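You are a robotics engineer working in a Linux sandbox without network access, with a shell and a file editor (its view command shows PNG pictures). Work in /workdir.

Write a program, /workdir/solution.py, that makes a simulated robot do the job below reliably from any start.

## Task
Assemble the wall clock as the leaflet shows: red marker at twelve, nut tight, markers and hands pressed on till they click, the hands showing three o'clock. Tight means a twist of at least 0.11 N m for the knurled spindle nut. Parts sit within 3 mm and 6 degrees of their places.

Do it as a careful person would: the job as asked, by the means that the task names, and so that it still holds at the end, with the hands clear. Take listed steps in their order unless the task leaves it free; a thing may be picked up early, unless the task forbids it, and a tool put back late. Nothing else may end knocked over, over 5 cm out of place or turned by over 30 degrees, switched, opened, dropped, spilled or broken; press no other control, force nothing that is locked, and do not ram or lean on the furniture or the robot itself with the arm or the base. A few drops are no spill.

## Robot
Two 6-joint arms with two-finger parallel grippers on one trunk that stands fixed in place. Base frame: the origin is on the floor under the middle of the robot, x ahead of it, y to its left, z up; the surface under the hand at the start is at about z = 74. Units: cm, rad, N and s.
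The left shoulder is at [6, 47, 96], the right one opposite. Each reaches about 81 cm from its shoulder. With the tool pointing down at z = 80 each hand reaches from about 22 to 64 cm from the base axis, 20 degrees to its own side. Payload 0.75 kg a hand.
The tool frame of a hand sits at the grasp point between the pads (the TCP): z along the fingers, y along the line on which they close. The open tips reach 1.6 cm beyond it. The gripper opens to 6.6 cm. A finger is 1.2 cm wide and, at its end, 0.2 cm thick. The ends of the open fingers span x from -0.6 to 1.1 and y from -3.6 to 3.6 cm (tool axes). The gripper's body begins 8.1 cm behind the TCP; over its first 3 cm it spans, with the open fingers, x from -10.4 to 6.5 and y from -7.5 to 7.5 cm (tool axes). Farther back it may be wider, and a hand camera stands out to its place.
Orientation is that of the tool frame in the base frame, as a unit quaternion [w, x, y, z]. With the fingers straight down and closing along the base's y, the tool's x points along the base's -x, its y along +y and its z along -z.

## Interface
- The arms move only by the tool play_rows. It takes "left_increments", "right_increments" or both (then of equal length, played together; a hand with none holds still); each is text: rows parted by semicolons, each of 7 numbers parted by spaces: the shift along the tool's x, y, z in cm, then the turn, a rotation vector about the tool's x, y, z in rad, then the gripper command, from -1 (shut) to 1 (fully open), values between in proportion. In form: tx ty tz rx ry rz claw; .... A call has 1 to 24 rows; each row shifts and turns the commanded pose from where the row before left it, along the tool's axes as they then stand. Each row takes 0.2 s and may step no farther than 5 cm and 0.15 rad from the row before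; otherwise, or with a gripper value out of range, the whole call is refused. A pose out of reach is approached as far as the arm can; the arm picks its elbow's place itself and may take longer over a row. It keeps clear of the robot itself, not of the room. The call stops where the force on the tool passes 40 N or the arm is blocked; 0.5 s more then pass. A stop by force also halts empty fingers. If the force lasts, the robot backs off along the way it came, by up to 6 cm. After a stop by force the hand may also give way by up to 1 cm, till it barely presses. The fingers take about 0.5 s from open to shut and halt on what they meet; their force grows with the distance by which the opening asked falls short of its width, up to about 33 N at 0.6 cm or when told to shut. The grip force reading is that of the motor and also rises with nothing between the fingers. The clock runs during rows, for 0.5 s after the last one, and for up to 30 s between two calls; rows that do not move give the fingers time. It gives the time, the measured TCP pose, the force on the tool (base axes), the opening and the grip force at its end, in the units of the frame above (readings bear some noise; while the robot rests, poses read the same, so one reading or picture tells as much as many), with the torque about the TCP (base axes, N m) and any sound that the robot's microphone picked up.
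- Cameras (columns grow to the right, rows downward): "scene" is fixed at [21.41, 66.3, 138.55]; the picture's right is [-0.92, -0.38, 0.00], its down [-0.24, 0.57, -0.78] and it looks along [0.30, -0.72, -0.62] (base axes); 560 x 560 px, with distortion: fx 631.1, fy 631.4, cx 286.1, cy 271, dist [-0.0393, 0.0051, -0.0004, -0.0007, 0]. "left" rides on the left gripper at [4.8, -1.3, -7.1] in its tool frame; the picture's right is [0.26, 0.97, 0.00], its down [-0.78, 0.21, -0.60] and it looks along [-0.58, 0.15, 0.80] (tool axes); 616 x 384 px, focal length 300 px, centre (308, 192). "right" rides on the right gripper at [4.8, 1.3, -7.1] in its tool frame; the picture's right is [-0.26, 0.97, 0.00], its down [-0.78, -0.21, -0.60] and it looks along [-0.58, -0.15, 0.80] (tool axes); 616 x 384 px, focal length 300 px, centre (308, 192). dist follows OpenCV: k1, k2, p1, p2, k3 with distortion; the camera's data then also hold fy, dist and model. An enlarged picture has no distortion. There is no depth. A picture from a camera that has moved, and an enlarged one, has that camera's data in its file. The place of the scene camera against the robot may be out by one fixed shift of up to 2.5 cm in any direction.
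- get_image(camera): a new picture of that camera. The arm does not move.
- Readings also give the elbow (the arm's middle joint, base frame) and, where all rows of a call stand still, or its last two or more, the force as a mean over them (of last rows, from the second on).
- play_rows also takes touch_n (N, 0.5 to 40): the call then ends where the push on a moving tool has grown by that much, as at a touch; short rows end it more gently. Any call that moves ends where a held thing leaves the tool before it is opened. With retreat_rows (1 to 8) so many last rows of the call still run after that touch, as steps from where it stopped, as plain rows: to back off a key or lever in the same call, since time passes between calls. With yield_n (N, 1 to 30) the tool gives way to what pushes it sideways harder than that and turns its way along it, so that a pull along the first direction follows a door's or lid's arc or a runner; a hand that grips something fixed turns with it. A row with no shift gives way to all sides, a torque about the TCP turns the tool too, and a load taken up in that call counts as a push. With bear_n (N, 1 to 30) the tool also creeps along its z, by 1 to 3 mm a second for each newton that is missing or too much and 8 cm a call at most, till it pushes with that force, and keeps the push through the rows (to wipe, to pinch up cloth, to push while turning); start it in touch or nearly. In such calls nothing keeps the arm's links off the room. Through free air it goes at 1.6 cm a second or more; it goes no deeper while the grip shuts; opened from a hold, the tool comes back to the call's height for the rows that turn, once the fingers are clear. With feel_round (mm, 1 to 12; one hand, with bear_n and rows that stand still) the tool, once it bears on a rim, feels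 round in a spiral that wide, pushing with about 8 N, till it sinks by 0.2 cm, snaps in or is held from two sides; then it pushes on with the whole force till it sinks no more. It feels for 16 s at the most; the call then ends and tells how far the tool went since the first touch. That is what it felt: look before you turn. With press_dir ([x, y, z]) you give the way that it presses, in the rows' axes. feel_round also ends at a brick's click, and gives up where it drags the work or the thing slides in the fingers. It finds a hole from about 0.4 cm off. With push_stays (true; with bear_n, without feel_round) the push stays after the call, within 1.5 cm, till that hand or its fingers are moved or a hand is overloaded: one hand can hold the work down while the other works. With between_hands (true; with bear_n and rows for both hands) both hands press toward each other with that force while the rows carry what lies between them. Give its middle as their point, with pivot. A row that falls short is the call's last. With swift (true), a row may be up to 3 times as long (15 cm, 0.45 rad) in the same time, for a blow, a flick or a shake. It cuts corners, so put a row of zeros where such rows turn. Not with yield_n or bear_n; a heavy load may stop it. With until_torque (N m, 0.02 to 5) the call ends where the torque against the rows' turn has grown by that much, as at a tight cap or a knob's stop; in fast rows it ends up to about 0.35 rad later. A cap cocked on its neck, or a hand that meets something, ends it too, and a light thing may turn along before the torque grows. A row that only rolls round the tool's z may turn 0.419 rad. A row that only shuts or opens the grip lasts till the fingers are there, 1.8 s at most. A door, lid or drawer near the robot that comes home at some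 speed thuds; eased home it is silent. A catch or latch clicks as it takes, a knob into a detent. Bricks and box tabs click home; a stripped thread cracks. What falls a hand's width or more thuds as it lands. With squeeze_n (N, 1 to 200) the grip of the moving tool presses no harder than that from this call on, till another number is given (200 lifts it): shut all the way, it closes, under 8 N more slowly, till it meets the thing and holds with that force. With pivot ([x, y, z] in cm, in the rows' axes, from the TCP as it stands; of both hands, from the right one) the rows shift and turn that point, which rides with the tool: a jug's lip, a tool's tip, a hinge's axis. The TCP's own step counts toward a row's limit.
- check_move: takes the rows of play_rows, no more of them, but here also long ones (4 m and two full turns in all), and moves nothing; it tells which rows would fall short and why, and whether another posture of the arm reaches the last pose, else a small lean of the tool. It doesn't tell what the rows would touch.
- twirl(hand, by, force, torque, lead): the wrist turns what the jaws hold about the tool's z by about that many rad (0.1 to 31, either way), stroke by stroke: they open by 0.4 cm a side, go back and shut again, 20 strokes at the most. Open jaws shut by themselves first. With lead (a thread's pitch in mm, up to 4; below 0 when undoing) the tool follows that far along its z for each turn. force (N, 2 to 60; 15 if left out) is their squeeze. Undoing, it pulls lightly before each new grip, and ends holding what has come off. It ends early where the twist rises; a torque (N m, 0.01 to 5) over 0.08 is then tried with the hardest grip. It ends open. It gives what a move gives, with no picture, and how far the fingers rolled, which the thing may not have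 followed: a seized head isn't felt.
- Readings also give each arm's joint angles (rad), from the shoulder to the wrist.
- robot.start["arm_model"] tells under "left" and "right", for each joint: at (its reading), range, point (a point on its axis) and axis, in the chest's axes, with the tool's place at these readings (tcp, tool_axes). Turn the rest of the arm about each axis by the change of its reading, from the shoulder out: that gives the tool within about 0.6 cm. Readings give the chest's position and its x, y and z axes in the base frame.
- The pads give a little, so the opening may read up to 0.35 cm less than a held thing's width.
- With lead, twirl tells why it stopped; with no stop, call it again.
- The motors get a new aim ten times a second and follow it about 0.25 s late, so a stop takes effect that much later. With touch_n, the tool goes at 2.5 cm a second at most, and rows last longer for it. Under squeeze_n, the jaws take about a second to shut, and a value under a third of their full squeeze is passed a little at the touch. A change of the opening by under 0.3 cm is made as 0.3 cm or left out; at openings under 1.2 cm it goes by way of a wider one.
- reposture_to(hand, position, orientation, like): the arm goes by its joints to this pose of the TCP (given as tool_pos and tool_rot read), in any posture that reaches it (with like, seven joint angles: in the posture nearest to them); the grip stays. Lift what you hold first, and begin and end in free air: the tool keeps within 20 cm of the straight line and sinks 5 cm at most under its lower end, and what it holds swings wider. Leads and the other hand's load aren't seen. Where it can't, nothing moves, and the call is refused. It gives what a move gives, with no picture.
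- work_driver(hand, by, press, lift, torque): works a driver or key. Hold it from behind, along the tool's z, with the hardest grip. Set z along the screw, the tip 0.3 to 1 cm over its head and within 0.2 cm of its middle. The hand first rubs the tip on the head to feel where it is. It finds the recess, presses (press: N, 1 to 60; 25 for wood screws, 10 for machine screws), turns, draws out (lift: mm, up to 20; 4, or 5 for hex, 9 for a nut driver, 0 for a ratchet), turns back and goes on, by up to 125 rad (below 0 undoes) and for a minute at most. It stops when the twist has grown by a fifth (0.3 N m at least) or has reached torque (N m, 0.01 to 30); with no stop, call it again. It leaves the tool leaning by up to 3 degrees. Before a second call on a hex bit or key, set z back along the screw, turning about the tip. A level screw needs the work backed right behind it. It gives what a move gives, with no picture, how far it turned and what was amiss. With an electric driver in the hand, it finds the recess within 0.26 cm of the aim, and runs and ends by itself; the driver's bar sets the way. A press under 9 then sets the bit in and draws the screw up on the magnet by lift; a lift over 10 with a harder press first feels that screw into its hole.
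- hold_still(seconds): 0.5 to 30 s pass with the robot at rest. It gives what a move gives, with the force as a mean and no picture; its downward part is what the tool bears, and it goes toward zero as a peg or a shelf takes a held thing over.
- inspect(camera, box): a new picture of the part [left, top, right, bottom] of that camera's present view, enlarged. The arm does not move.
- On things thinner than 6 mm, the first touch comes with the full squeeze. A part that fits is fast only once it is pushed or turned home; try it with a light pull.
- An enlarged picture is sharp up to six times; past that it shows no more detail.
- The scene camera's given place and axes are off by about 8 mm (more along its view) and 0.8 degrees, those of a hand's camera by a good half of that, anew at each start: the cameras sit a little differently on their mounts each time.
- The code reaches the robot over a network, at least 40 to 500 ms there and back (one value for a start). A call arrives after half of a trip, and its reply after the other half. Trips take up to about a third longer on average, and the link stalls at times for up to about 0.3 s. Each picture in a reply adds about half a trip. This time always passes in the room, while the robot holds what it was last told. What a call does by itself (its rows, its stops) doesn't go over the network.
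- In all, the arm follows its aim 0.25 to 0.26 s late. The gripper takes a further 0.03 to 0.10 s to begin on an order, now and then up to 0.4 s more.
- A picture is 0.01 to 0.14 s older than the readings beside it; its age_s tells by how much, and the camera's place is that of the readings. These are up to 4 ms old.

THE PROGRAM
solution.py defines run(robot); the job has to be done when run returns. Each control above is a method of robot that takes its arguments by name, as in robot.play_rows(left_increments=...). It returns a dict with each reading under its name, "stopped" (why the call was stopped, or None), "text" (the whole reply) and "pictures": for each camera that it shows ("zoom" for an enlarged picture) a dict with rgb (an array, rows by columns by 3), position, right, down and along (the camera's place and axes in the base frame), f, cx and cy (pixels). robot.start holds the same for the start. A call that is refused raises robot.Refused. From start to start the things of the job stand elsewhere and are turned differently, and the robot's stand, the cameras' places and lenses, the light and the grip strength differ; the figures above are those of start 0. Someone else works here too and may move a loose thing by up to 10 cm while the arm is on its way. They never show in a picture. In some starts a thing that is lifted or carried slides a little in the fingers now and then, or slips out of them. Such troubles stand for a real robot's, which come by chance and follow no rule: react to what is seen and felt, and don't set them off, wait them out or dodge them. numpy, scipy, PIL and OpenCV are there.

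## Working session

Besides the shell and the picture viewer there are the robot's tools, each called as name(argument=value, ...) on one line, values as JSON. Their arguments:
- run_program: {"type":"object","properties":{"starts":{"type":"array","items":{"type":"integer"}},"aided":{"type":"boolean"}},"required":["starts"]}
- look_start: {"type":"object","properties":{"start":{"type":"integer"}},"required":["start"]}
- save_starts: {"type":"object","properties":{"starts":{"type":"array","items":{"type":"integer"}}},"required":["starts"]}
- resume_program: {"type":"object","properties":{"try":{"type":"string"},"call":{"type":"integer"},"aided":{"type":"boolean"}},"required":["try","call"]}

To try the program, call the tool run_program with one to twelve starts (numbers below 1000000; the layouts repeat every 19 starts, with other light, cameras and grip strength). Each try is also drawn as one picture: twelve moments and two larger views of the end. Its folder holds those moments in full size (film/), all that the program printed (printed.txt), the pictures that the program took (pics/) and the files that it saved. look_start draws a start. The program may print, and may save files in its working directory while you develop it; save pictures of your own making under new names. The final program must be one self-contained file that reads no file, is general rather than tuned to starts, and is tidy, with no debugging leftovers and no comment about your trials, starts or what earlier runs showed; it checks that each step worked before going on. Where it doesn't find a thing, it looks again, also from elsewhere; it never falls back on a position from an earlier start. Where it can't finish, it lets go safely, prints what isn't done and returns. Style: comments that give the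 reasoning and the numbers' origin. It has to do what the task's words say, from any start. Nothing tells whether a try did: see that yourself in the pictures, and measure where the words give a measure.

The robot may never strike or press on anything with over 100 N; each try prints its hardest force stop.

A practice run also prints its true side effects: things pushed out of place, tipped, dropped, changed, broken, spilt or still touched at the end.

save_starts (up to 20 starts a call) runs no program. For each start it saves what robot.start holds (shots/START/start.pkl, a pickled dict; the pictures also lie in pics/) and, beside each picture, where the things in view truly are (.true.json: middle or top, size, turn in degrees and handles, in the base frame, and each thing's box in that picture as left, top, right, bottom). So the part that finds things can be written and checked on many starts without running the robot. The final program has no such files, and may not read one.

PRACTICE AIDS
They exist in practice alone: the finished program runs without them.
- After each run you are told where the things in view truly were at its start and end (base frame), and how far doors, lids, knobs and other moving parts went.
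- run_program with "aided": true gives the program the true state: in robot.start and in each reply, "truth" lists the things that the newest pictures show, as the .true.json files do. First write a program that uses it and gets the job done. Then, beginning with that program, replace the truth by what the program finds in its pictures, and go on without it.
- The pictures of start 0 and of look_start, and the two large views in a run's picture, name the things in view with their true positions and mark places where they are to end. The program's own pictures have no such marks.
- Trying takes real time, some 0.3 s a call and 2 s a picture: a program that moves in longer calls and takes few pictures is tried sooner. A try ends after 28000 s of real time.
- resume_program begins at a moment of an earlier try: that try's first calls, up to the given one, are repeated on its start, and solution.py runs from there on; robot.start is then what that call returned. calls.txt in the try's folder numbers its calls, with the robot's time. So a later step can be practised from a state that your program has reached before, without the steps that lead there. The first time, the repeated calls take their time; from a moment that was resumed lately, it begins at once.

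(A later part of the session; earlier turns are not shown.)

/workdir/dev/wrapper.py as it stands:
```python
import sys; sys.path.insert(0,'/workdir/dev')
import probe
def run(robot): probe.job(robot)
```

```bash
cd /workdir; cat dev/probe.py; cat dev/show.py; cat dev/src/20_shapes.py; cat dev/src/30_view.py
```

```text
"""Development harness: runs the job of dev/clock.py with logging."""
import sys,os,pickle,time,copy,builtins,traceback,json,glob; sys.path.insert(0,'/workdir/dev')
import clock
from clock import *
np.set_printoptions(precision=2,suppress=True,linewidth=200)
class S: t=0; n=0; log=None; trace=None; score=0; fit=None; truth={}; job=None; pics=[]; pushes=[]; npic=0
def dump(o,name): pickle.dump(o,open(name,'wb'))
def log(*a):
    if S.log: print('%4d %6.1f'%(S.n,S.t),*a,file=S.log,flush=True); print('#',*a,file=S.trace)
def txt(r): return [l for l in r['text'].split('\n') if not l.startswith(('left','right','time','chest')) and l.strip()]
def ints(v): return ' '.join('%d'%x for x in np.round(v))
def true_things(s):
    T={}
    for f in glob.glob(f'/workdir/shots/{s%19}/pics/*.true.json'):
        for t in json.load(open(f))['things']: T[(t['name'],tuple(t['centre']))]=t
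    return list(T.values())
class Spy:
    def __init__(s,r,n=0): s.r=r; s.start=r.start; s.Refused=r.Refused; S.n=n
    def __getattr__(s,k):
        f=getattr(s.r,k)
        def g(**a):
            S.n+=1
            try: r=f(**a)
            except s.Refused as e: log('REFUSED',k,e); raise
            S.t=r.get('time',S.t)
            if r.get('truth') and r.get('pictures'): S.truth=r['truth']
            h=re.findall('heard: .*',r['text'])
            if h: log('   HEARD',h)
            if k=='play_rows':
                ex=[l for l in txt(r) if 'heard' not in l and 'so far' not in l and 'torque grew' not in l]
                if ex: log('   TEXT',ex)
            return r
        return g
def wrap_method(cls,name):
    def deco(f):
        old=getattr(cls,name); setattr(cls,name,lambda self,*a,**k:f(old,self,*a,**k))
    return deco
_os=clock.outline_score
def _score(*a): S.score=_os(*a); return S.score
clock.outline_score=_score
_ls=clock.least_squares
def _lsq(*a,**k): S.fit=_ls(*a,**k); return S.fit
clock.least_squares=_lsq
def _print(*a): log('!!',*a); builtins.print('%d'%S.n,*a)
clock.print=_print
def near_truth(part,T=None):
    T=part.pose if T is None else T
    P=np.vstack(part.pieces); m=apply(T,(P.min(0)+P.max(0))/2); key=part.kind.split()[0]
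    ts=[t for t in S.truth if key in t['name'] or key=='minute' and 'long' in t['name']]
    if not ts: return 'no truth'
    t=min(ts,key=lambda t:norm(t['centre']-m)); return 'vs truth [%s] tilt %d/%d'%(ints((m-t['centre'])*10),angle_between(T[:3,2],UP),t['tilt'])
def keep(tag,view,pieces,T):
    v=copy.copy(view); v.maps={}; S.pics.append((S.n,tag,v,pieces,T))
@wrap_method(Arm,'play')
def _(old,a,aims,**k):
    q0=a.command(); p0=a.tool[:3,3].copy(); a0=a.aim[:3,3].copy(); r=old(a,aims,**k); qc=a.command(); f=lambda v:' '.join('%4d'%x for x in np.round(v))
    if S.trace: print('%4d %s %-7s'%(S.n,a.side[0],sys._getframe(2).f_code.co_name[:7]),'cmd',f((a.aim[:3,3]-a0)*10),'| mv',f((a.tool[:3,3]-p0)*10),'| dqc',f((qc-q0)[:5]*1e3),'| lag',f((qc-a.posture())*1e3),'| F',f(a.force),'q2 %.2f z %.2f w %.2f tq %.2f'%(qc[2],a.grip()[2,3],a.width,a.twist),'snap'*('snap' in a.reply['text']),file=S.trace,flush=True)
    return r
@wrap_method(Arm,'find_fingers')
def _(old,a): r=old(a); log('fingers',a.side,r,'%.2f'%S.score); return r
@wrap_method(Cell,'calibrate')
def _(old,c):
    r=old(c); m=norm(S.fit.fun[:-30].reshape(-1,6),axis=1) if len(S.fit.x)==36 else np.zeros(1)
    log('calibrate',r,len(m),'median %.1f'%np.median(m),np.sort(m)[-3:],'dial',c.dial.pose[:3,3],'tilt %.1f'%angle_between(c.dial.pose[:3,2],UP)); return r
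@wrap_method(Cell,'follow_dial')
def _(old,c,v,*k):
    b=c.dial.pose; r=old(c,v,*k); d=untwist(inv(b)@c.dial.pose)
    if (not r and sys._getframe(2).f_code.co_name!='photograph') or norm(d[:3])>0.2 or deg(norm(d[3:]))>1: log('   dial',r,ints(d[:3]*10),deg(d[3:]).round(1))
    return r
@wrap_method(Survey,'search')
def _(old,s,near=None):
    miss=s.missing(); log('search',near,[p.name for p in miss] if len(miss)<16 else 'all'); r=old(s,near); log('searched',r,len(s.eyes),'views')
    now=S.truth
    if len(miss)==16: S.truth=true_things(int(os.getcwd().split('start')[-1]))
    for p in miss:
        if p.pose is None: log('   MISSING',p.name)
        else: log('   %-21s'%p.name,p.middle().round(1),near_truth(p))
    S.truth=now; return r
@wrap_method(Cell,"see")
def _(old,c,p,v):
    b=p.pose; r=old(c,p,v)
    if sys._getframe(2).f_code.co_name=='take':
        log('   see',r,'moved',ints((p.middle()-p.middle(b))*10),'%.2f'%_os([(v,p.pieces)],p.colour,p.pose),near_truth(p)); keep('see',v,p.pieces,p.pose)
    return r
@wrap_method(Job,'move')
def _(old,j,p,a,hold,stop=None):
    log('  move',p.name,a.side,'from',p.middle().round(1),'tilt %d'%angle_between(p.pose[:3,2],UP),'hold %d'%(angle_between(hold[:3,2],-UP)*np.sign(hold[0,2]+1e-9)),'' if stop is None else 'stopover %s tilt %d'%(stop[:3,3].round(1),angle_between(stop[:3,2],UP)))
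    return old(j,p,a,hold,stop)
@wrap_method(Load,'descend')
def _(old,l,G,pt,*k):
    n=S.n; r=old(l,G,pt,*k); a=l.arm; log('   down',r,((apply(a.grip(),pt)-apply(G,pt))*10).round(1),'F',ints(a.force),'calls',S.n-n,'q2 %.2f'%a.posture()[2]); return r
@wrap_method(Arm,'look')
def _(old,a,*k): S.view=old(a,*k); return S.view
@wrap_method(Load,'measure')
def _(old,l):
    h=l.hold; r=old(l); D=inv(l.hold)@h; v=copy.copy(S.view); v.camera=l.arm.eye; m=l.part.middle(np.eye(4))
    log('   inhand',r,((apply(inv(l.hold),m)-apply(inv(h),m))*10).round(1),deg(untwist(D)[3:]).round(1),'%.2f'%_os([(v,l.part.pieces)],l.part.colour,inv(l.hold)),'w',l.arm.width); keep('hand',v,l.part.pieces,inv(l.hold)); return r
@wrap_method(Arm,'push')
def _(old,a,f): r=old(a,f); S.pushes.append(f); return r
@wrap_method(Load,'enter')
def _(old,l,T,mouth):
    S.pushes=[]; n=S.n; r=old(l,T,mouth); a=l.arm; pt=l.in_grip(-UP*PEG*(l.part.kind in MARKERS)); G=T@l.hold
    log('   enter',((apply(a.grip(),pt)-apply(G,pt))*10).round(1),'F',ints(a.force),'pushes',len(S.pushes),'calls',S.n-n,'q2 %.2f q4 %.2f'%tuple(a.posture()[[2,4]]),'tilt %d'%angle_between(a.grip()[:3,2],-UP),'hour %.0f'%(-heading((inv(l.cell.dial.pose)@T)[:2,3])/30%12)); return r
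@wrap_method(Load,'press')
def _(old,l,forces):
    S.pushes=[]; z=l.arm.grip()[2,3]; r=old(l,forces)
    if forces: log('   press',l.arm.clicked,S.pushes[-1:],'sank %.1f'%((z-l.arm.grip()[2,3])*10))
    return r
@wrap_method(Load,'screw_down')
def _(old,l,h):
    n=S.n; r=old(l,h); log('   screw',r,'calls',S.n-n); return r
@wrap_method(Job,'gauge')
def _(old,j,p):
    T=p.pose
    try: r=old(j,p)
    finally: keep('gauge',S.view,p.pieces,T if p.pose is None else p.pose)
    log('   gauge',np.round(r,2),near_truth(p)); return r
@wrap_method(Job,'fit')
def _(old,j,p):
    save(j,'job_%d.pkl'%S.n); log('FIT',p.name,'try',p.tries+1); return old(j,p)
def save(j,name):
    c=j.cell; r=c.robot; m=j.mishaps; c.robot=j.mishaps=None
    for a in c.arms: a.robot=None
    dump(j,name); c.robot=r; j.mishaps=m
    for a in c.arms: a.robot=r
def load(robot,path):
    st=pickle.load(open('/workdir/shots/0/start.pkl','rb')); now=robot.start
    robot.start={**st,**now,'pictures':st['pictures']}
    j=pickle.load(open(path,'rb')); j.cell.robot=robot; j.mishaps=(Trouble,robot.Refused); j.__dict__.setdefault('unheard',0)
    for a in j.cell.arms: a.robot=robot
    for p in j.cell.parts: p.__dict__.setdefault('fault','')
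    return j
def job(robot,resume=None,tweak=None):
    S.log=open('log.txt','w'); S.trace=open('trace.txt','w'); t0=time.time(); c0=time.process_time()
    robot=Spy(robot,int(resume.split('_')[-1][:-4]) if resume else 0)
    try:
        if resume:
            j=load(robot,resume)
            if tweak: tweak(j,robot)
            try:
                j.work()
            except j.mishaps as e: _print('Giving up',e)
            j.leave(); _print('left',[p.name for p in j.cell.parts if not p.done])
        else: clock.run(robot)
    except Exception: traceback.print_exc(file=sys.stdout); log(traceback.format_exc())
    dump(S.pics,'pics.pkl'); builtins.print('calls',S.n,'robot s',S.t,'real %.0f cpu %.0f rss %d'%(time.time()-t0,time.process_time()-c0,__import__('resource').getrusage(0).ru_maxrss/1000))
import sys,pickle; sys.path.insert(0,'/workdir/dev')
from probe import *
def sheet(ims,cols,out='/workdir/pics/m.png',scale=1,labels=None,gamma=0.8):
    ims=[cv2.resize((255*(np.asarray(i)[...,::-1]/255)**gamma).astype('u1'),None,fx=scale,fy=scale,interpolation=cv2.INTER_AREA) for i in ims]
    h=max(i.shape[0] for i in ims); w=max(i.shape[1] for i in ims)
    S=np.zeros((h*((len(ims)+cols-1)//cols),w*cols,3),'u1')
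    for k,i in enumerate(ims):
        y,x=k//cols*h,k%cols*w; S[y:y+i.shape[0],x:x+i.shape[1]]=i
        cv2.putText(S,str(labels[k] if labels else k),(x+3,y+14),0,0.5,(0,0,255),1)
    cv2.imwrite(out,S)
def draw(v,pieces,T,col=(255,0,0),im=None,step=5):
    im=v.rgb.copy() if im is None else im
    for u in outline(v,pieces,T,step)[1]: cv2.circle(im,tuple(np.round(u).astype(int)),1,col,-1)
    return im
def grid(v,plane,half,px=480):
    sc=px/2/half; im,_=v.flat(plane,half,sc); im=im.copy(); ov=im.copy()
    for k in np.arange(-np.floor(half*2)/2,half,0.5):
        p=int(round((k+half)*sc)); col=(255,0,0) if abs(k-round(k))<.01 else (0,255,255)
        cv2.line(ov,(p,0),(p,px),col,1); cv2.line(ov,(0,p),(px,p),col,1)
    return cv2.addWeighted(im,0.7,ov,0.3,0)
def facing_plane(v,p):
    d=v.camera[:3,3]-p; d[2]=0; d/=norm(d); return pose(p,np.c_[np.cross(UP,d),UP,d])
def plot(series,w=620,h=300,title=''):
    im=np.full((h,w,3),255,'u1'); X=np.concatenate([s[0] for s in series]); Y=np.concatenate([s[1] for s in series])
    x0,x1,y0,y1=X.min(),X.max()+1e-9,Y.min(),Y.max()+1e-9
    f=lambda x,y:np.c_[40+(w-50)*(np.array(x)-x0)/(x1-x0),h-20-(h-40)*(np.array(y)-y0)/(y1-y0)].round().astype('i4')
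    if y0<0<y1: cv2.polylines(im,[f([x0,x1],[0,0])],False,(200,200,200))
    for s,col in zip(series,[(0,0,255),(255,0,0),(0,150,0),(0,0,0),(200,0,200),(0,200,200)]*9):
        P=f(*s); cv2.polylines(im,[P],False,col,1,cv2.LINE_AA)
        for p in P: cv2.circle(im,tuple(p),2,col,-1)
    for t,p in (('%.3g'%y1,(0,28)),('%.3g'%y0,(0,h-20)),('%.3g'%x0,(40,h-4)),('%.3g'%x1,(w-45,h-4)),(title,(100,12))): cv2.putText(im,t,p,0,0.42,(0,0,0),1,cv2.LINE_AA)
    return im
def saved_view(c,f,side):
    import json; from PIL import Image
    pic=json.load(open(f[:-3]+'json')); pic['rgb']=np.array(Image.open(f).convert('RGB')); a=c.arms[side=='right']
    q=inverse(a.shoulder,Arm.camera_of(pic)@inv(a.mount)); v=View(pic,a.camera(q),a.white)
    v.hidden=v.cover(fingers(2.4,6.7),a.grip(q),v.f/150); return v
# --------------------------------------------------------------------------
# Shapes, as convex pieces; all measured in enlarged pictures
# --------------------------------------------------------------------------

DIAL_RADIUS, DIAL_HEIGHT, SOCKET_RING = 11.0, 2.6, 9.0
PEG = 1.0                     # the length of a marker's peg
PROUD = 0.3                   # markers and hands rest this high over their seats till they are pressed

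# Hue (degrees from red) and saturation of the parts under white light.
HUES = {"red": (0, 0.75), "orange": (22, 0.68), "brass": (41, 0.53), "yellow": (49, 0.65),
        "green": (128, 0.43), "teal": (178, 0.5), "blue": (-135, 0.62), "wood": (34, 0.18)}
EDGE = 0.15                   # a clear edge: this fall in likeness within two pixels
# Outline scores from which a shape counts as seen: anywhere, and where it is expected.
SURE, LIKELY = 0.68, 0.52


def block(*rings):
    """Points of a convex square piece, from (half width, z) rings."""
    return np.vstack([box([-half, half], [-half, half], [z]) for half, z in rings])


def blade(*stations):
    """Points of a clock hand's blade, from (x, half width) stations."""
    return np.vstack([box([x], [-half, half], [0.1, 0.25]) for x, half in stations])


# A marker's origin is under its head, that of the others under the middle of
# the hole; z is up when fitted, and the hands point along x.
SHAPES = {
    "round": [drum((0.75, 0), (0.8, 0.05), (0.8, 1.25), (0.65, 1.4)),
              drum((0.3, -1.0), (0.39, -0.9), (0.39, 0))],
    "square": [block((0.8, 0), (0.9, 0.1), (0.9, 1.33), (0.83, 1.4)),
               block((0.4, -1.0), (0.49, -0.9), (0.49, 0))],
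    "rosette": [drum((2.2, 0), (2.2, 0.7), (2.1, 0.8))],
    "nut": [drum((1.1, 0), (1.18, 0.08), (1.18, 0.83), (1.06, 0.95))],
    "hour hand": [drum((0.7, 0), (0.7, 0.9)), blade((0, 0.46), (4.2, 0.3), (5.0, 0.01)),
                  blade((-1.9, 0.35), (0, 0.35))],
    "minute hand": [drum((0.7, 0), (0.7, 1.1), (0.6, 1.2)), blade((0, 0.36), (6.8, 0.24), (7.6, 0.01)),
                    blade((-2.0, 0.27), (0, 0.27))],
}


def fingers(width, length=3.0):
    """The fingers' last cm in the grip frame (origin between the very tips)."""
    bulge = 0.19 if length <= 3 else 0.34
    return [np.vstack([box([-0.5, 0.5], side * (width / 2 + np.array([-0.01, 0.16])), [0]),
                       box([-0.5 - 0.353 * length, 0.5 + bulge * length],
                           side * (width / 2 + np.array([0.097 * length, 0.16 + 0.452 * length])),
                           [-length])]) for side in (-1, 1)]


def skin(corners_a, corners_b, step):
    """Points `step` apart over the faces of a piece that tapers from one outline to another."""
    def ring(corners):
        return np.vstack([np.linspace(a, b, int(norm(b - a) / step) + 1, endpoint=False)
                          for a, b in zip(corners, np.roll(corners, -1, 0))])
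    rings = int(norm(corners_b - corners_a, axis=1).max() / step) + 2
    return np.vstack([ring(corners) for corners in np.linspace(corners_a, corners_b, rings)])


def bar(outline, half, step=1.2):
    """The skin of a bar along y, from its outline in x and z."""
    return skin(*(np.array([[x, y, z] for x, z in outline]) for y in (-half, half)), step)


# The gripper's bulk, measured in the scene camera's pictures: the camera, the
# fingers' rail, the block that stands out opposite the camera, and the wrist.
BODY = np.vstack([bar([(3.4, -8.0), (5.2, -8.6), (6.2, -9.8), (4.6, -11)], 3.5),
                  bar([(2.7, -9), (-2.2, -9), (-2.2, -12), (2.7, -12)], 7.5, 2),
                  bar([(-2.2, -9.6), (-10.7, -11.1), (-12.3, -13.7), (-8, -15.8)], 2.3),
                  bar([(4, -17), (-4, -17), (-4, -26), (4, -26)], 4, 4)])
FINGER = np.vstack([skin(*fingers(0)[1].reshape(2, 4, 3)[:, [0, 1, 3, 2]], 0.3),
                    skin(*np.array([[[x, y, z] for x, y in ((x0, y0), (x0, y1), (x1, y1), (x1, y0))]
                                    for x0, x1, y0, y1, z in ((-1.6, 1.1, 0.3, 1.5, -3),
                                                              (-3.1, 2.7, 0.6, 2.9, -6.7))]), 0.7)])


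def finger_skin(width):
    one = FINGER + [0, width / 2, 0]
    return np.vstack([one, one * [1, -1, 1]])
# --------------------------------------------------------------------------
# Pictures, and fitting the outline of a known shape to them
# --------------------------------------------------------------------------

class View:
    """A picture, the pose of its camera, and the pixels that the hand hides."""

    def __init__(self, picture, camera, white=1.0):
        self.rgb, self.white = picture["rgb"], white
        self.f = picture["f"]
        # The given centre counts from the picture's edge, arrays from the
        # middle of the first pixel.
        self.centre = np.array([picture["cx"], picture["cy"]]) - 0.5
        self.camera = camera
        self.hidden = np.zeros(self.rgb.shape[:2], np.uint8)
        self.screens = []         # slabs behind which an outline can't be seen
        self.maps = {}            # what has been worked out from it; some 10 MB

    def project(self, points):
        c = (np.asarray(points) - self.camera[:3, 3]) @ self.camera[:3, :3]
        return c[..., :2] / np.maximum(c[..., 2:], 0.3) * self.f + self.centre

    def on_plane(self, uv, plane):
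        """Where pixels' rays meet z = 0 of the frame `plane`, in that frame."""
        T = inv(plane) @ self.camera
        uv = (np.atleast_2d(uv) - self.centre) / self.f
        rays = np.c_[uv, np.ones(len(uv))] @ T[:3, :3].T
        return T[:3, 3] - rays * T[2, 3] / np.minimum(rays[:, 2:], -1e-3)

    def cover(self, pieces, T, margin):
        """The mask of convex pieces at pose T, grown by `margin` pixels."""
        mask = np.zeros_like(self.hidden)
        for piece in pieces:
            hull = cv2.convexHull(np.round(self.project(apply(T, piece))).astype(np.int32))
            cv2.fillConvexPoly(mask, hull, 1)
            if margin >= 1:
                cv2.polylines(mask, [hull], True, 1, int(2 * margin))
        return mask

    def shows(self, uv):
        u, v = np.round(np.atleast_2d(uv)).astype(int).T
        h, w = self.hidden.shape
        inside = (u > 1) & (v > 1) & (u < w - 2) & (v < h - 2)
        return inside & (self.hidden[v.clip(0, h - 1), u.clip(0, w - 1)] == 0)

    def flat(self, plane, half, scale, image=None):
        """The picture laid onto a square of `plane`, and where that is valid.

        Columns follow the plane's x and rows its -y, `scale` pixels to the cm.
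        """
        n = int(2 * half * scale)
        x, y = np.meshgrid(np.arange(n) / scale - half, half - np.arange(n) / scale)
        uv = self.project(apply(plane, np.dstack([x, y, 0 * x]))).astype(np.float32)
        image = self.rgb if image is None else image
        return (cv2.remap(image, uv, None, cv2.INTER_LINEAR),
                cv2.remap(1 - self.hidden, uv, None, cv2.INTER_NEAREST))

    def smooth(self):
        """The picture with the light's tint and the worst of the grain taken out."""
        if "smooth" not in self.maps:
            self.maps["smooth"] = cv2.GaussianBlur(np.float32(self.rgb / self.white), (0, 0), 0.8)
        return self.maps["smooth"]

    def likeness(self, colour):
        """Per pixel, about 1 on a thing of this colour and 0 on the board."""
        if colour not in self.maps:
            rgb = self.smooth()
            grey = rgb.mean(2)
            if colour == "black":
                # By ratio, so that an edge counts the same in shadow.
                like = -np.log((grey + 8) / np.median(grey[self.hidden == 0] + 8))
            else:
                hue, saturation = HUES[colour]
                tint = rgb @ (np.array([2, -1, -1]) / 6 ** 0.5 + 1j * np.array([0, 1, -1]) / 2 ** 0.5)
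                tint *= np.exp(-1j * rad(hue)) / (grey + 20) / saturation
                like = np.maximum(tint.real - 1.5 * np.abs(tint.imag), 0)
            self.maps[colour] = like.astype(np.float32)
        return self.maps[colour]


def outline(view, pieces, T, step=3.0):
    """Visible points of a shape's outline (its own frame), pixels and normals."""
    hulls = []
    for piece in pieces:
        uv = view.project(apply(T, piece))
        ring = cv2.convexHull(uv.astype(np.float32), returnPoints=False)[:, 0]
        side = np.roll(uv[ring], -1, 0) - uv[ring]
        length = norm(side, axis=1) + 1e-9
        hulls.append((piece[ring], uv[ring], length, side[:, ::-1] * [1, -1] / length[:, None]))
    found = []
    for k, (corners, _, length, normals) in enumerate(hulls):
        ends = np.cumsum(length)
        at = np.arange(step / 2, min(ends[-1], 4000), step)
        i = np.searchsorted(ends, at)
        share = 1 - (ends[i] - at) / length[i]
        points = corners[i] + share[:, None] * (np.roll(corners, -1, 0)[i] - corners[i])
        uv, n = view.project(apply(T, points)), normals[i]
        keep = view.shows(uv)
        if view.screens:
            sight = np.linspace(apply(T, points), view.camera[:3, 3], 60)[1:5].reshape(-1, 3)
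            keep &= signed_distance(*gaps(sight, view.screens)).min(0).reshape(4, -1).min(0) > 0
        for j, (_, other, _, out) in enumerate(hulls):
            if j != k:
                keep &= ((uv + 2 * n) @ out.T - (other * out).sum(1)).max(1) > 0
        found.append(np.c_[points, uv, n][keep])
    found = np.vstack(found)
    return found[:, :3], found[:, 3:5], found[:, 5:]


def falls(image, uv, normals, reach):
    """How far the image falls within two pixels, at each pixel within `reach` along the normals."""
    steps = np.arange(-reach - 1, reach + 2)
    at = (uv[:, None] + steps[:, None] * normals[:, None]).astype(np.float32)
    values = cv2.remap(image, at, None, cv2.INTER_LINEAR, borderMode=cv2.BORDER_REPLICATE)
    return values[:, :-2] - values[:, 2:]


def find_edges(view, colour, uv, normals, reach):
    """How far along the normals the colour ends, and how clearly (0 to 1)."""
    profile = falls(view.likeness(colour), uv, normals, reach)
    k = (profile * (1 - 0.5 * (np.arange(-reach, reach + 1) / reach) ** 2)).argmax(1)
    each = np.arange(len(k))
    # Likeness is not linear in the light, which shifts its edges by a pixel;
    # the steepest change in the picture itself is the true place.
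    steep = norm(falls(view.smooth(), uv + (k - reach)[:, None] * normals, normals, 3), axis=2)
    j = steep[:, 1:-1].argmax(1) + 1
    a, b, c = (steep[each, j + d] for d in (-1, 0, 1))
    between = np.clip((a - c) / np.minimum(2 * (a - 2 * b + c), -1e-6), -1, 1)
    return k - reach + j - 3 + between, np.clip(profile[each, k] / EDGE, 0, 1)


def outline_score(sights, colour, T):
    """The share of the outline (0 to 1) that lies on an edge of that colour."""
    hits = []
    for view, pieces in sights:
        _, uv, normals = outline(view, pieces, T)
        if len(uv):
            hits += list(np.clip(falls(view.likeness(colour), uv, normals, 2).max(1) / EDGE, 0, 1))
    # A short stretch of outline fits many things.
    return np.sum(hits) / max(len(hits), 60)


def align(view, pieces, colour, T):
    """Slide a shape, level and by up to 1 cm, to where its outline best parts the colour from its ground.

    Gives that contrast and pose; good to a millimetre, so a start for fit_outline().
    """
    _, uv, normals = outline(view, pieces, T, 10)
    if not len(uv):
        return 0, T
    moves = box(*[np.linspace(-1, 1, 21)] * 2, [0])
    at = uv + (view.project(T[:3, 3] + moves) - view.project(T[:3, 3]))[:, None]
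    band = 0.12 * view.f / norm((T - view.camera)[:3, 3]) * normals
    like = np.where(view.hidden, np.nan, view.likeness(colour))
    inner, outer = (cv2.remap(like, np.float32(at + side * band), None, cv2.INTER_NEAREST, borderValue=np.nan)
                    for side in (-1, 1))
    contrast = np.nansum(np.clip((inner - outer) / (2 * EDGE), -1, 1), axis=1) / max(len(uv), 20)
    return contrast.max(), shifted(T, moves[contrast.argmax()])


def fit_outline(sights, colour, T, slack, reaches=(10, 7, 4, 3, 2), prior=None):
    """Move a shape from pose T till its outline lies on the pictures' edges.

    `sights` are pairs of a view and the convex pieces that it shows. `slack`
    tells how far it is expected to be from `prior` (T if not given): three
    shifts in cm and three turns in degrees, about the axes of the frame that
    T is given in. Gauss-Newton, with wrong edges weighted down.
    """
    slack = np.r_[slack[:3], rad(slack[3:])] + 1e-5
    prior = T if prior is None else prior
    for reach in reaches:
        off = np.r_[T[:3, 3] - prior[:3, 3], untwist(T @ inv(prior))[3:]]
        rows, wanted, weights = [], [], []
        for view, pieces in sights:
            points, uv, normals = outline(view, pieces, T)
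            if not len(uv):
                continue
            offsets, clear = find_edges(view, colour, uv, normals, reach)
            wanted.append(offsets)
            # Neighbouring points share their errors: 40 count as independent.
            weights.append(clear ** 2 * min(1, 40 / len(uv)))
            arms = points @ T[:3, :3].T
            moves = [e + 0 * arms for e in np.eye(3)] + [np.cross(e, arms) for e in np.eye(3)]
            rows.append(np.stack([((view.project(arms + T[:3, 3] + 1e-3 * m) - uv) * normals).sum(1)
                                  for m in moves], 1) * 1e3)
        if not rows:
            break
        J, e, w = np.vstack(rows), np.concatenate(wanted), np.concatenate(weights)
        x = np.zeros(6)
        for spread in (reach, reach / 2, reach / 4, reach / 4):
            trust = w / (1 + ((e - J @ x) / spread) ** 2) ** 2
            x = np.linalg.solve((J.T * trust) @ J + np.diag(slack ** -2),
                                (J.T * trust) @ e - off / slack ** 2)
        T = pose(T[:3, 3] + x[:3], twist(x)[:3, :3] @ T[:3, :3])
    return T
```

```bash
cd /workdir; python3 /tmp/ya.py; cat dev/src/60_cell.py
```

```text
048_start57 h hold yaw   89 tilt  15 before: yaw   0.4 roll   1.7 pitch  -0.2 z 0.25 after   0.4 diff   0.0  True [25] sank 1.6
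048_start57 m hold yaw   14 tilt  22 before: yaw   0.4 roll  -0.2 pitch   0.8 z 0.42 after   0.1 diff  -0.3  True [18] sank 0.8
048_start60 h hold yaw   84 tilt  28 before: yaw  -0.0 roll  -0.1 pitch   0.2 z 0.31 after   0.5 diff   0.5  True [25] sank 2.4
048_start60 m hold yaw   14 tilt  29 before: yaw   0.5 roll  -0.4 pitch  -0.5 z 0.32 after   0.3 diff  -0.2  True [22] sank 3.1
048_start61 h hold yaw  -15 tilt   9 before: yaw  -0.0 roll   0.6 pitch   0.1 z 0.39 after  -2.0 diff  -2.0  True [22] sank 4.1
048_start61 m hold yaw  156 tilt  46 before: yaw   0.2 roll  -0.3 pitch  -0.1 z 0.21 after   0.9 diff   0.7  True [18] sank 0.8
048_start64 h hold yaw   44 tilt  37 before: yaw   0.8 roll   1.9 pitch   2.4 z 0.34 after   0.0 diff  -0.8  True [22] sank 2.0
048_start64 m hold yaw -166 tilt  15 before: yaw  -0.6 roll   2.1 pitch  -0.1 z 0.36 after  -0.3 diff   0.3  True [22] sank 2.7
048_start68 h hold yaw   90 tilt  15 before: yaw   0.1 roll   0.7 pitch   0.7 z 0.40 after   0.8 diff   0.6  True [25] sank 3.9
048_start68 m hold yaw   14 tilt  20 before: yaw   0.1 roll  -0.5 pitch   0.2 z 0.37 after   0.1 diff  -0.1  True [18] sank 1.6
048_start73 h hold yaw   14 tilt  47 before: yaw   0.1 roll   0.1 pitch   1.3 z 0.19 after   0.2 diff   0.2  True [22] sank 1.6
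048_start73 m hold yaw   14 tilt  37 before: yaw   0.1 roll  -1.4 pitch  -0.8 z 0.25 after  -0.2 diff  -0.3  True [22] sank 1.6
048_start75 h hold yaw   90 tilt  12 before: yaw   0.1 roll   3.4 pitch   0.2 z 0.26 after   0.8 diff   0.7  True [22] sank 2.4
048_start75 m hold yaw   14 tilt  21 before: yaw  -0.2 roll  -1.7 pitch   0.4 z 0.42 after  -0.5 diff  -0.3  True [18] sank 1.5
049_start66 h hold yaw   90 tilt  25 before: yaw  -0.0 roll   2.4 pitch  -0.4 z 0.18 after  -0.3 diff  -0.2  True [28] sank 2.6
049_start66 m hold yaw   16 tilt  46 before: yaw   0.5 roll   1.1 pitch  -0.3 z 0.22 after   0.2 diff  -0.2  True [18] sank 1.5
049_start72 h hold yaw -165 tilt  20 before: yaw   0.2 roll  -0.4 pitch   0.4 z 0.34 after   0.6 diff   0.5  True [28] sank 3.3
049_start72 m hold yaw  121 tilt  28 before: yaw   0.4 roll   0.7 pitch   0.7 z 0.31 after   1.4 diff   1.0  True [18] sank 3.1
049_start79 h hold yaw   90 tilt  27 before: yaw   0.6 roll  -0.3 pitch   0.6 z 0.41 after   1.1 diff   0.5  True [25] sank 3.8
049_start79 m hold yaw   14 tilt  30 before: yaw   0.4 roll   0.8 pitch   0.6 z 0.49 after   0.5 diff   0.1  True [18] sank 2.7
049_start80 h hold yaw  -14 tilt  25 before: yaw   0.1 roll   1.3 pitch  -0.2 z 0.37 after  -1.2 diff  -1.4  True [22] sank 3.0
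049_start80 m hold yaw  157 tilt  47 before: yaw   0.9 roll   0.0 pitch   0.5 z 0.13 after   2.0 diff   1.1  True [18] sank 0.2
049_start82 h hold yaw   58 tilt  28 before: yaw  -1.9 roll   1.7 pitch   0.7 z 0.16 after  -3.1 diff  -1.2  True [25] sank 1.3
049_start82 m hold yaw   14 tilt  47 before: yaw   0.0 roll  -1.0 pitch   0.4 z 0.36 after  -0.5 diff  -0.5  True [18] sank 2.2
049_start83 h hold yaw   45 tilt  36 before: yaw  -0.4 roll   2.9 pitch   1.5 z 0.31 after  -0.4 diff   0.1  True [25] sank 2.0
049_start83 m hold yaw -166 tilt  10 before: yaw  -0.4 roll  -0.2 pitch  -0.1 z 0.19 after  -0.3 diff   0.1  True [14] sank 1.1
049_start92 h hold yaw  104 tilt  29 before: yaw  -0.4 roll  -0.4 pitch  -1.7 z 0.40 after  -0.9 diff  -0.5  True [28] sank 3.3
049_start92 m hold yaw   14 tilt  35 before: yaw  -1.0 roll  -1.4 pitch  -4.6 z 0.14 after  -0.7 diff   0.2  True [28] sank 1.9
050_start81 h hold yaw   90 tilt  16 before: yaw  -0.1 roll   2.2 pitch  -0.1 z 0.26 after  -0.1 diff  -0.0  True [18] sank 1.5
050_start81 m hold yaw   14 tilt  20 before: yaw  -0.1 roll   0.7 pitch  -0.9 z 0.19 after   0.3 diff   0.4  True [18] sank 2.1
050_start84 h hold yaw   15 tilt  47 before: yaw   0.2 roll   0.2 pitch  -0.6 z 0.30 after   0.7 diff   0.5  True [25] sank 2.1
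050_start84 m hold yaw   14 tilt  19 before: yaw   0.0 roll   0.5 pitch   0.3 z 0.42 after  -0.2 diff  -0.3  True [22] sank 3.1
050_start85 h hold yaw   89 tilt  28 before: yaw   0.7 roll  -0.4 pitch  -0.7 z 0.40 after   0.4 diff  -0.3  True [22] sank 3.1
050_start85 m hold yaw   14 tilt  46 before: yaw  -0.2 roll  -0.5 pitch  -0.1 z 0.18 after  -0.2 diff  -0.1  True [18] sank 1.1
050_start86 h hold yaw   74 tilt  16 before: yaw  -0.1 roll   1.6 pitch  -0.7 z 0.45 after  -0.4 diff  -0.2  True [25] sank 3.4
050_start86 m hold yaw   14 tilt  20 before: yaw   0.1 roll  -0.1 pitch   0.3 z 0.33 after  -0.1 diff  -0.2  True [22] sank 1.2
050_start92 h hold yaw  120 tilt  27 before: yaw  -0.5 roll   2.2 pitch  -0.9 z 0.13 after   0.8 diff   1.3  True [22] sank 0.6
050_start92 m hold yaw   14 tilt  38 before: yaw   0.0 roll  -0.4 pitch   0.1 z 0.14 after   0.1 diff   0.1  True [22] sank 0.8
050_start96 h hold yaw  104 tilt   7 before: yaw   0.7 roll   1.6 pitch   2.3 z 0.35 after   0.4 diff  -0.3  True [25] sank 4.0
050_start96 m hold yaw -164 tilt  17 before: yaw  -0.1 roll   0.8 pitch   0.0 z 0.15 after   0.1 diff   0.2  True [14] sank 1.2
050_start99 h hold yaw   -1 tilt  21 before: yaw   1.1 roll  -3.5 pitch  -2.6 z 0.19 after   0.0 diff  -1.1  True [22] sank 1.9
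050_start99 m hold yaw -177 tilt  23 before: yaw  -0.2 roll  -5.8 pitch  -0.8 z 0.52 after  -0.2 diff  -0.0  True [22] sank 4.7
# --------------------------------------------------------------------------
# Getting about, and getting to know the arms
# --------------------------------------------------------------------------

TABLE = 74.0
# The work board with its two racks, in the board's frame: z up from its top,
# x away from the robot. Some parts wait on posts.
BOARD, BOARD_HALF = 0.9, (17.1, 40.25)
RACK, RACK_HALF, RACK_PLACES = 1.5, (4.8, 7.5), ((-4.8, 24.0), (-4.8, -23.45))
POST = 1.0
# The robot stands on a platform, 8 cm high and ending at x = 14.5. By
# check_move it lets the gripper come no nearer to that than 4 cm.
PLATFORM = slab(pose([-35.5, 0, TABLE + 8 + 4]), 50 + 4, 100)
# A wall runs along the table's right end, 59 to 70 cm from the robot's middle.
WALL = slab(pose([0, -57, 0]) @ turn(0, -90), 500, 500)


class Cell:
    """The arms and all that is known of the things round them."""

    def __init__(self, robot):
        self.robot = robot
        self.arms = [Arm(robot, "left"), Arm(robot, "right")]
        self.level = TABLE + BOARD
        self.dial = self.board = None
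        self.lost_at = None       # where a part was last known to be, till it has been searched for
        self.posts, self.random = [], np.random.default_rng(0)
        # In the order of the leaflet's steps.
        self.parts = ([Part("square", colour) for colour in SQUARE_HOURS] + [Part("round", "black") for _ in range(8)]
                      + [Part("rosette", "orange"), Part("nut", "brass"),
                         Part("hour hand", "black"), Part("minute hand", "teal")])

    def supports(self):
        """All that a part may rest on."""
        return ([slab(pose(UP * (self.level - BOARD)), 500, 500), slab(self.board, *BOARD_HALF),
                 slab(self.dial.pose, 0, 0, DIAL_RADIUS)]
                + [slab(self.board @ pose([*place, RACK]), *RACK_HALF) for place in RACK_PLACES])

    def obstacles(self, without=()):
        if self.board is None:
            return [WALL, slab(pose(UP * (self.level + 9)), 500, 500)]
        leaflet = slab(self.board @ pose([BOARD_HALF[0] + 2, 0, 0]) @ turn(1, -72), 30, 60)
        return (self.supports() + [PLATFORM, WALL, leaflet, slab(self.dial.pose @ pose(UP * SPINDLE), 0, 0, 0.3)]
                + [bounds(apply(self.board, post)) for post in self.posts]
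                + [s for part in self.parts if part not in without and part.pose is not None for s in part.slabs()])

    def recognise(self, part, view, point, slack=RESTING):
        """The score and pose of a part that may rest in any way where the view shows `point`."""
        levels = {"table": self.level - BOARD, "board": self.level, "post": self.level + POST,
                  "rack": self.level + RACK, "dial": self.dial.pose[2, 3]}
        view.screens = self.supports()[2:]
        poses = part.resting(view, view.project(point), levels, self.supports())
        return part.recognise(view, poses, self.supports(), slack)

    def see(self, part, view):
        """Take a part's pose afresh from a close view; False if that doesn't show it there."""
        view.screens = self.supports()[2:]
        score, T = part.recognise(view, [part.pose @ turn(2, yaw) for yaw in (0, -8, 8)], self.supports())
        # It may have rolled or fallen, or be on another level than it seemed from afar.
        for slack, margin in ((RESTING, 0.05), (LEANING, 0.15)):
            if score + margin < 1:
                other, there = self.recognise(part, view, part.middle(), slack)
                if other > max(score + margin, SURE):
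                    score, T = other, there
        if score > LIKELY:
            if part.kind in HANDS:
                # There is little hub to grip, but a hand is long enough for its size to tell its height to 1 mm.
                _, sized = part.fit(view, T, [0.5, 0.5, 0.3, 3, 3, 20], (4, 3, 2, 2))
                T = shifted(T, part.middle(sized) - part.middle(T))
            # If it seems sunk into the floor, it is that much nearer.
            sunk = ground(part.middle(T), self.supports(), -1) - apply(T, part.pieces[0])[:, 2].min()
            sight = view.camera[:3, 3] - part.middle(T)
            part.pose = shifted(T, max(sunk, 0) * sight / sight[2])
        return score > LIKELY

    def travel(self, arm, grip, load=np.zeros((0, 3))):
        """Take the hand to a pose in free air, in an arc as high as need be."""
        for other in self.arms:
            if other is not arm and not other.parked:
                self.park(other)
        self.arc(arm, arm.joints(grip), load)

    def arc(self, arm, goal, load=np.zeros((0, 3))):
        hull, slabs = np.vstack([BODY, finger_skin(arm.width), load]), self.obstacles()

        def room(q):
            return clearance(apply(arm.grip(q), hull), slabs)

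        def lifted(q, lift):
            return q - np.clip(q[1] - JOINT_LOW[1] + 0.08, 0, lift) * SHOULDER

        for _ in range(2):
            arm.anchor()
            start, arm.parked = arm.command(), False
            # The arm cuts corners and sags, so on the way it needs more room than at rest.
            needed = 3.0 if np.abs(goal - start).max() > 0.3 else min(2.0, room(start), room(goal)) - 0.3
            for lift in np.arange(0, 0.6, 0.05):
                if min(map(room, np.linspace(lifted(start, lift), lifted(goal, lift), 14))) > needed:
                    break
            # Always arrive from above: the shoulder then hangs only about 0.008 rad low.
            stops = [start, lifted(start, lift), lifted(goal, lift + 1.2 * STICKING), goal - 0.008 * SHOULDER]
            arm.swing(stops if lift else stops[1:])
            if not arm.astray():
                break
        arm.sag = np.clip(-arm.lag()[1], 0.005, 0.014)

    def park(self, arm):
        self.arc(arm, arm.joints(pose([36, arm.sign * 40, self.level + 24]) @ pointing(0)))
        arm.parked = True

    def viewpoints(self, arm, point, distances, tilts, above=10.0, room=2.0):
        """Poses in reach and in the clear from which the camera faces `point`, the nearest first."""
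        hull, slabs = np.vstack([BODY, finger_skin(FULL_WIDTH)]), self.obstacles()
        grips = np.array([arm.facing(point, distance, yaw, tilt, above)
                          for distance in distances for tilt in tilts for yaw in range(0, 360, 20)])
        return sorted((grip for grip in grips[arm.spare(grips) > 0] if clearance(apply(grip, hull), slabs) > room),
                      key=lambda grip: norm(arm.joints(grip) - arm.posture()))

    def move_board(self, T):
        for part in self.parts:
            if part.pose is not None and part.place is None:
                part.pose = T @ inv(self.board) @ part.pose
        self.board = T

    def follow_dial(self, view, least=20):
        """Take the dial's pose from this view, if it shows it; what is fitted goes along."""
        T = self.dial.locate(view, least)
        if T is None:
            return False
        for part in self.parts:
            if part.place is not None:
                part.pose = T @ part.place
        self.dial.pose = T
        return True

    def refind_dial(self, arm, load=np.zeros((0, 3))):
        """Look for the dial from higher up, and then 10 cm to each side."""
        for x, y in ((0, 0), (0, 10), (0, -10), (-10, 0), (10, 0)):
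            for grip in self.viewpoints(arm, self.dial.pose[:3, 3] + [x, y, 0], [27], [-25, -5], 14)[:1]:
                self.travel(arm, grip, load)
                if self.follow_dial(arm.look()):
                    return
        raise Trouble("the dial is not to be seen")

    def find_dial(self):
        """Search the table for the ring of sockets, and map the dial from right above."""
        face = self.level + DIAL_HEIGHT
        for arm in self.arms[::-1]:
            for x, y in ((44, 0), (44, -14), (44, 14), (32, 0), (56, 0), (44, -28), (44, 28)):
                middle = np.array([x, y, face])
                for attempt in range(4):
                    grips = self.viewpoints(arm, middle, [36], [-25], 12)
                    if not grips:
                        break
                    self.travel(arm, grips[min(attempt // 2 * 2, len(grips) - 1)])
                    view = arm.look(apply(pose(middle), drum((DIAL_RADIUS + 2, 0))) if attempt else None)
                    T, count = find_sockets(view, face)
                    if T is None:
                        break
                    middle = T[:3, 3]
                    if attempt and count >= 10:
                        with suppress(Trouble):
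                            self.dial = Dial(view, T)
                            return
        raise Trouble("the dial was not found")

    def dial_sightings(self, arm, count):
        """The dial as seen from postures that differ as much as they can."""
        grips = self.viewpoints(arm, self.dial.pose[:3, 3], [20, 27, 34], [-45, -25, -5, 12, 28])
        postures = np.array([arm.joints(grip) for grip in grips])
        # The big joints have the smaller sweeps, so they count for more.
        scaled = postures * [4, 3, 2, 1.5, 1.5, 0.7]
        chosen = [0]
        while len(chosen) <= count:
            chosen.append(norm(scaled[:, None] - scaled[chosen], axis=2).min(1).argmax())
        left, sightings = [grips[k] for k in chosen[1:]], []
        while left:
            left.sort(key=lambda grip: np.abs(arm.joints(grip) - arm.posture()).max())
            with suppress(Trouble):
                self.travel(arm, left.pop(0))
                view = arm.look(apply(self.dial.pose, drum((DIAL_RADIUS + 2, 0))))
                T = self.dial.locate(view)
                if T is not None:
                    sightings.append((view.posture, inv(view.camera) @ T))
        return sightings

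    def calibrate(self):
        """Find the errors of both arms' readings, those that make the dial stand still; False if none do."""
        sightings = [self.dial_sightings(arm, 12) for arm in self.arms]
        if min(map(len, sightings)) < 8:
            return False
        spread = np.r_[[0.03] * 6, [0.5] * 3, [0.5] * 3, [0.03] * 3]

        def misses(x):
            dial = inv(self.dial.pose @ twist(x[30:]))
            # A sighting is good to about 0.4 mm and 0.1 degree.
            return np.concatenate(
                [untwist(dial @ arm.camera(q, e) @ seen) / np.repeat([0.04, rad(0.1)], 3)
                 for arm, e, own in zip(self.arms, x[:30].reshape(2, 15), sightings) for q, seen in own]
                + [x[:30] / np.tile(spread, 2)])

        fit = least_squares(misses, np.zeros(36), x_scale="jac")
        fit = least_squares(misses, fit.x, x_scale="jac", loss="soft_l1", f_scale=2)
        # More than two stray sightings mean that the dial was moved meanwhile.
        if (norm(fit.fun[:-30].reshape(-1, 6), axis=1) > 10).sum() > 2:
            return False
        self.dial.pose = self.dial.pose @ twist(fit.x[30:])
        for arm, errors in zip(self.arms, fit.x[:30].reshape(2, 15)):
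            arm.errors = errors
        self.level = self.dial.pose[2, 3] - DIAL_HEIGHT
        return True

    def prepare(self):
        """Get to know the fingers, the dial and the arms."""
        for arm in self.arms:
            # The black fingers show best over a bare part of the table.
            for x, y in ((28, 38), (26, 28), (32, 44), (28, 18)):
                self.travel(arm, arm.facing([x, arm.sign * y, TABLE], 24, 0, -20))
                if arm.find_fingers():
                    break
            else:
                raise Trouble(f"the {arm.side} fingers were not made out")
        for _ in range(3):
            self.find_dial()
            if self.calibrate():
                return
        raise Trouble("the arms could not be calibrated")
```

```bash
cd /workdir; head -c 1500 runs/052_start107/calls.txt; echo; grep -n "" runs/052_start107/calls.txt | sed -n '915,945p' | cut -c1-260; ls runs/052_start107/pics | sort -n | tail -30; cat runs/052_start107/pics/930_zoom.json 2>/dev/null | head -40
```

```text
1 1.0 s reposture_to
2 3.4 s play_rows
3 4.3 s reposture_to
4 7.6 s play_rows
5 8.9 s play_rows
6 10.1 s play_rows
7 10.4 s inspect
8 11.7 s play_rows
9 12.9 s play_rows
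10 13.2 s inspect
11 14.5 s play_rows
12 15.7 s play_rows
13 15.9 s inspect
14 18.7 s play_rows
15 20.9 s play_rows
16 22.3 s play_rows
17 23.5 s play_rows
18 23.8 s inspect
19 25.1 s play_rows
20 26.3 s play_rows
21 26.5 s inspect
22 27.9 s play_rows
23 29.0 s play_rows
24 29.3 s inspect
25 33.7 s play_rows
26 34.1 s get_image
27 36.1 s play_rows
28 36.4 s inspect
29 40.8 s play_rows
30 44.6 s play_rows
31 44.8 s inspect
32 47.2 s play_rows
33 47.5 s inspect
34 50.1 s play_rows
35 50.4 s inspect
36 53.3 s play_rows
37 53.5 s inspect
38 55.8 s play_rows
39 56.1 s inspect
40 58.5 s play_rows
41 58.8 s inspect
42 63.5 s play_rows
43 63.8 s inspect
44 66.7 s play_rows
45 66.9 s get_image
46 70.3 s play_rows
47 70.5 s get_image
48 72.0 s reposture_to
49 77.6 s play_rows
50 82.2 s play_rows
51 82.5 s get_image
52 85.2 s play_rows
53 85.5 s inspect
54 88.6 s play_rows
55 88.9 s get_image
56 94.3 s play_rows
57 97.5 s play_rows
58 97.7 s inspect
59 100.6 s play_rows
60 100.8 s inspect
61 104.8 s play_rows
62 105.0 s inspect
63 108.7 s play_rows
64 109.0 s get_image
65 115.1 s play_rows
66 116.9 s play_rows
67 117.2 s inspect
68 121.5 s play_rows
69 121.8 s inspect
70 124.3 s play_rows
71 124.5 s inspect
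72 128.1 s play_rows
73 128.3 s get_image
74 131.6 s play_rows
75 131.9 s inspect
76 134.7 s play_rows
77 134.9 s 
915:915 1439.3 s play_rows
916:916 1439.6 s get_image
917:917 1440.3 s inspect
918:918 1443.9 s play_rows
919_right.json
919_right.png
920_zoom.json
920_zoom.png
921_zoom.json
921_zoom.png
930_zoom.json
930_zoom.png
931_zoom.json
931_zoom.png
941_right.json
941_right.png
942_zoom.json
942_zoom.png
945_zoom.json
945_zoom.png
954_right.json
954_right.png
955_zoom.json
955_zoom.png
956_zoom.json
956_zoom.png
969_zoom.json
969_zoom.png
970_zoom.json
970_zoom.png
978_right.json
978_right.png
979_zoom.json
979_zoom.png
{"position": [41.98, -9.13, 87.32], "right": [0.1233, 0.9725, 0.1978], "down": [0.5953, -0.2319, 0.7694], "along": [0.794, 0.0229, -0.6075], "f": 871.7, "cx": 345.8, "cy": 360.5, "age_s": 0.041}
```

```bash
cd /workdir; cp solution.py dev/final_v1.py; cp -r dev/src dev/src_v1; cp dev/wrapper.py solution.py
```

```text
(no output)
```

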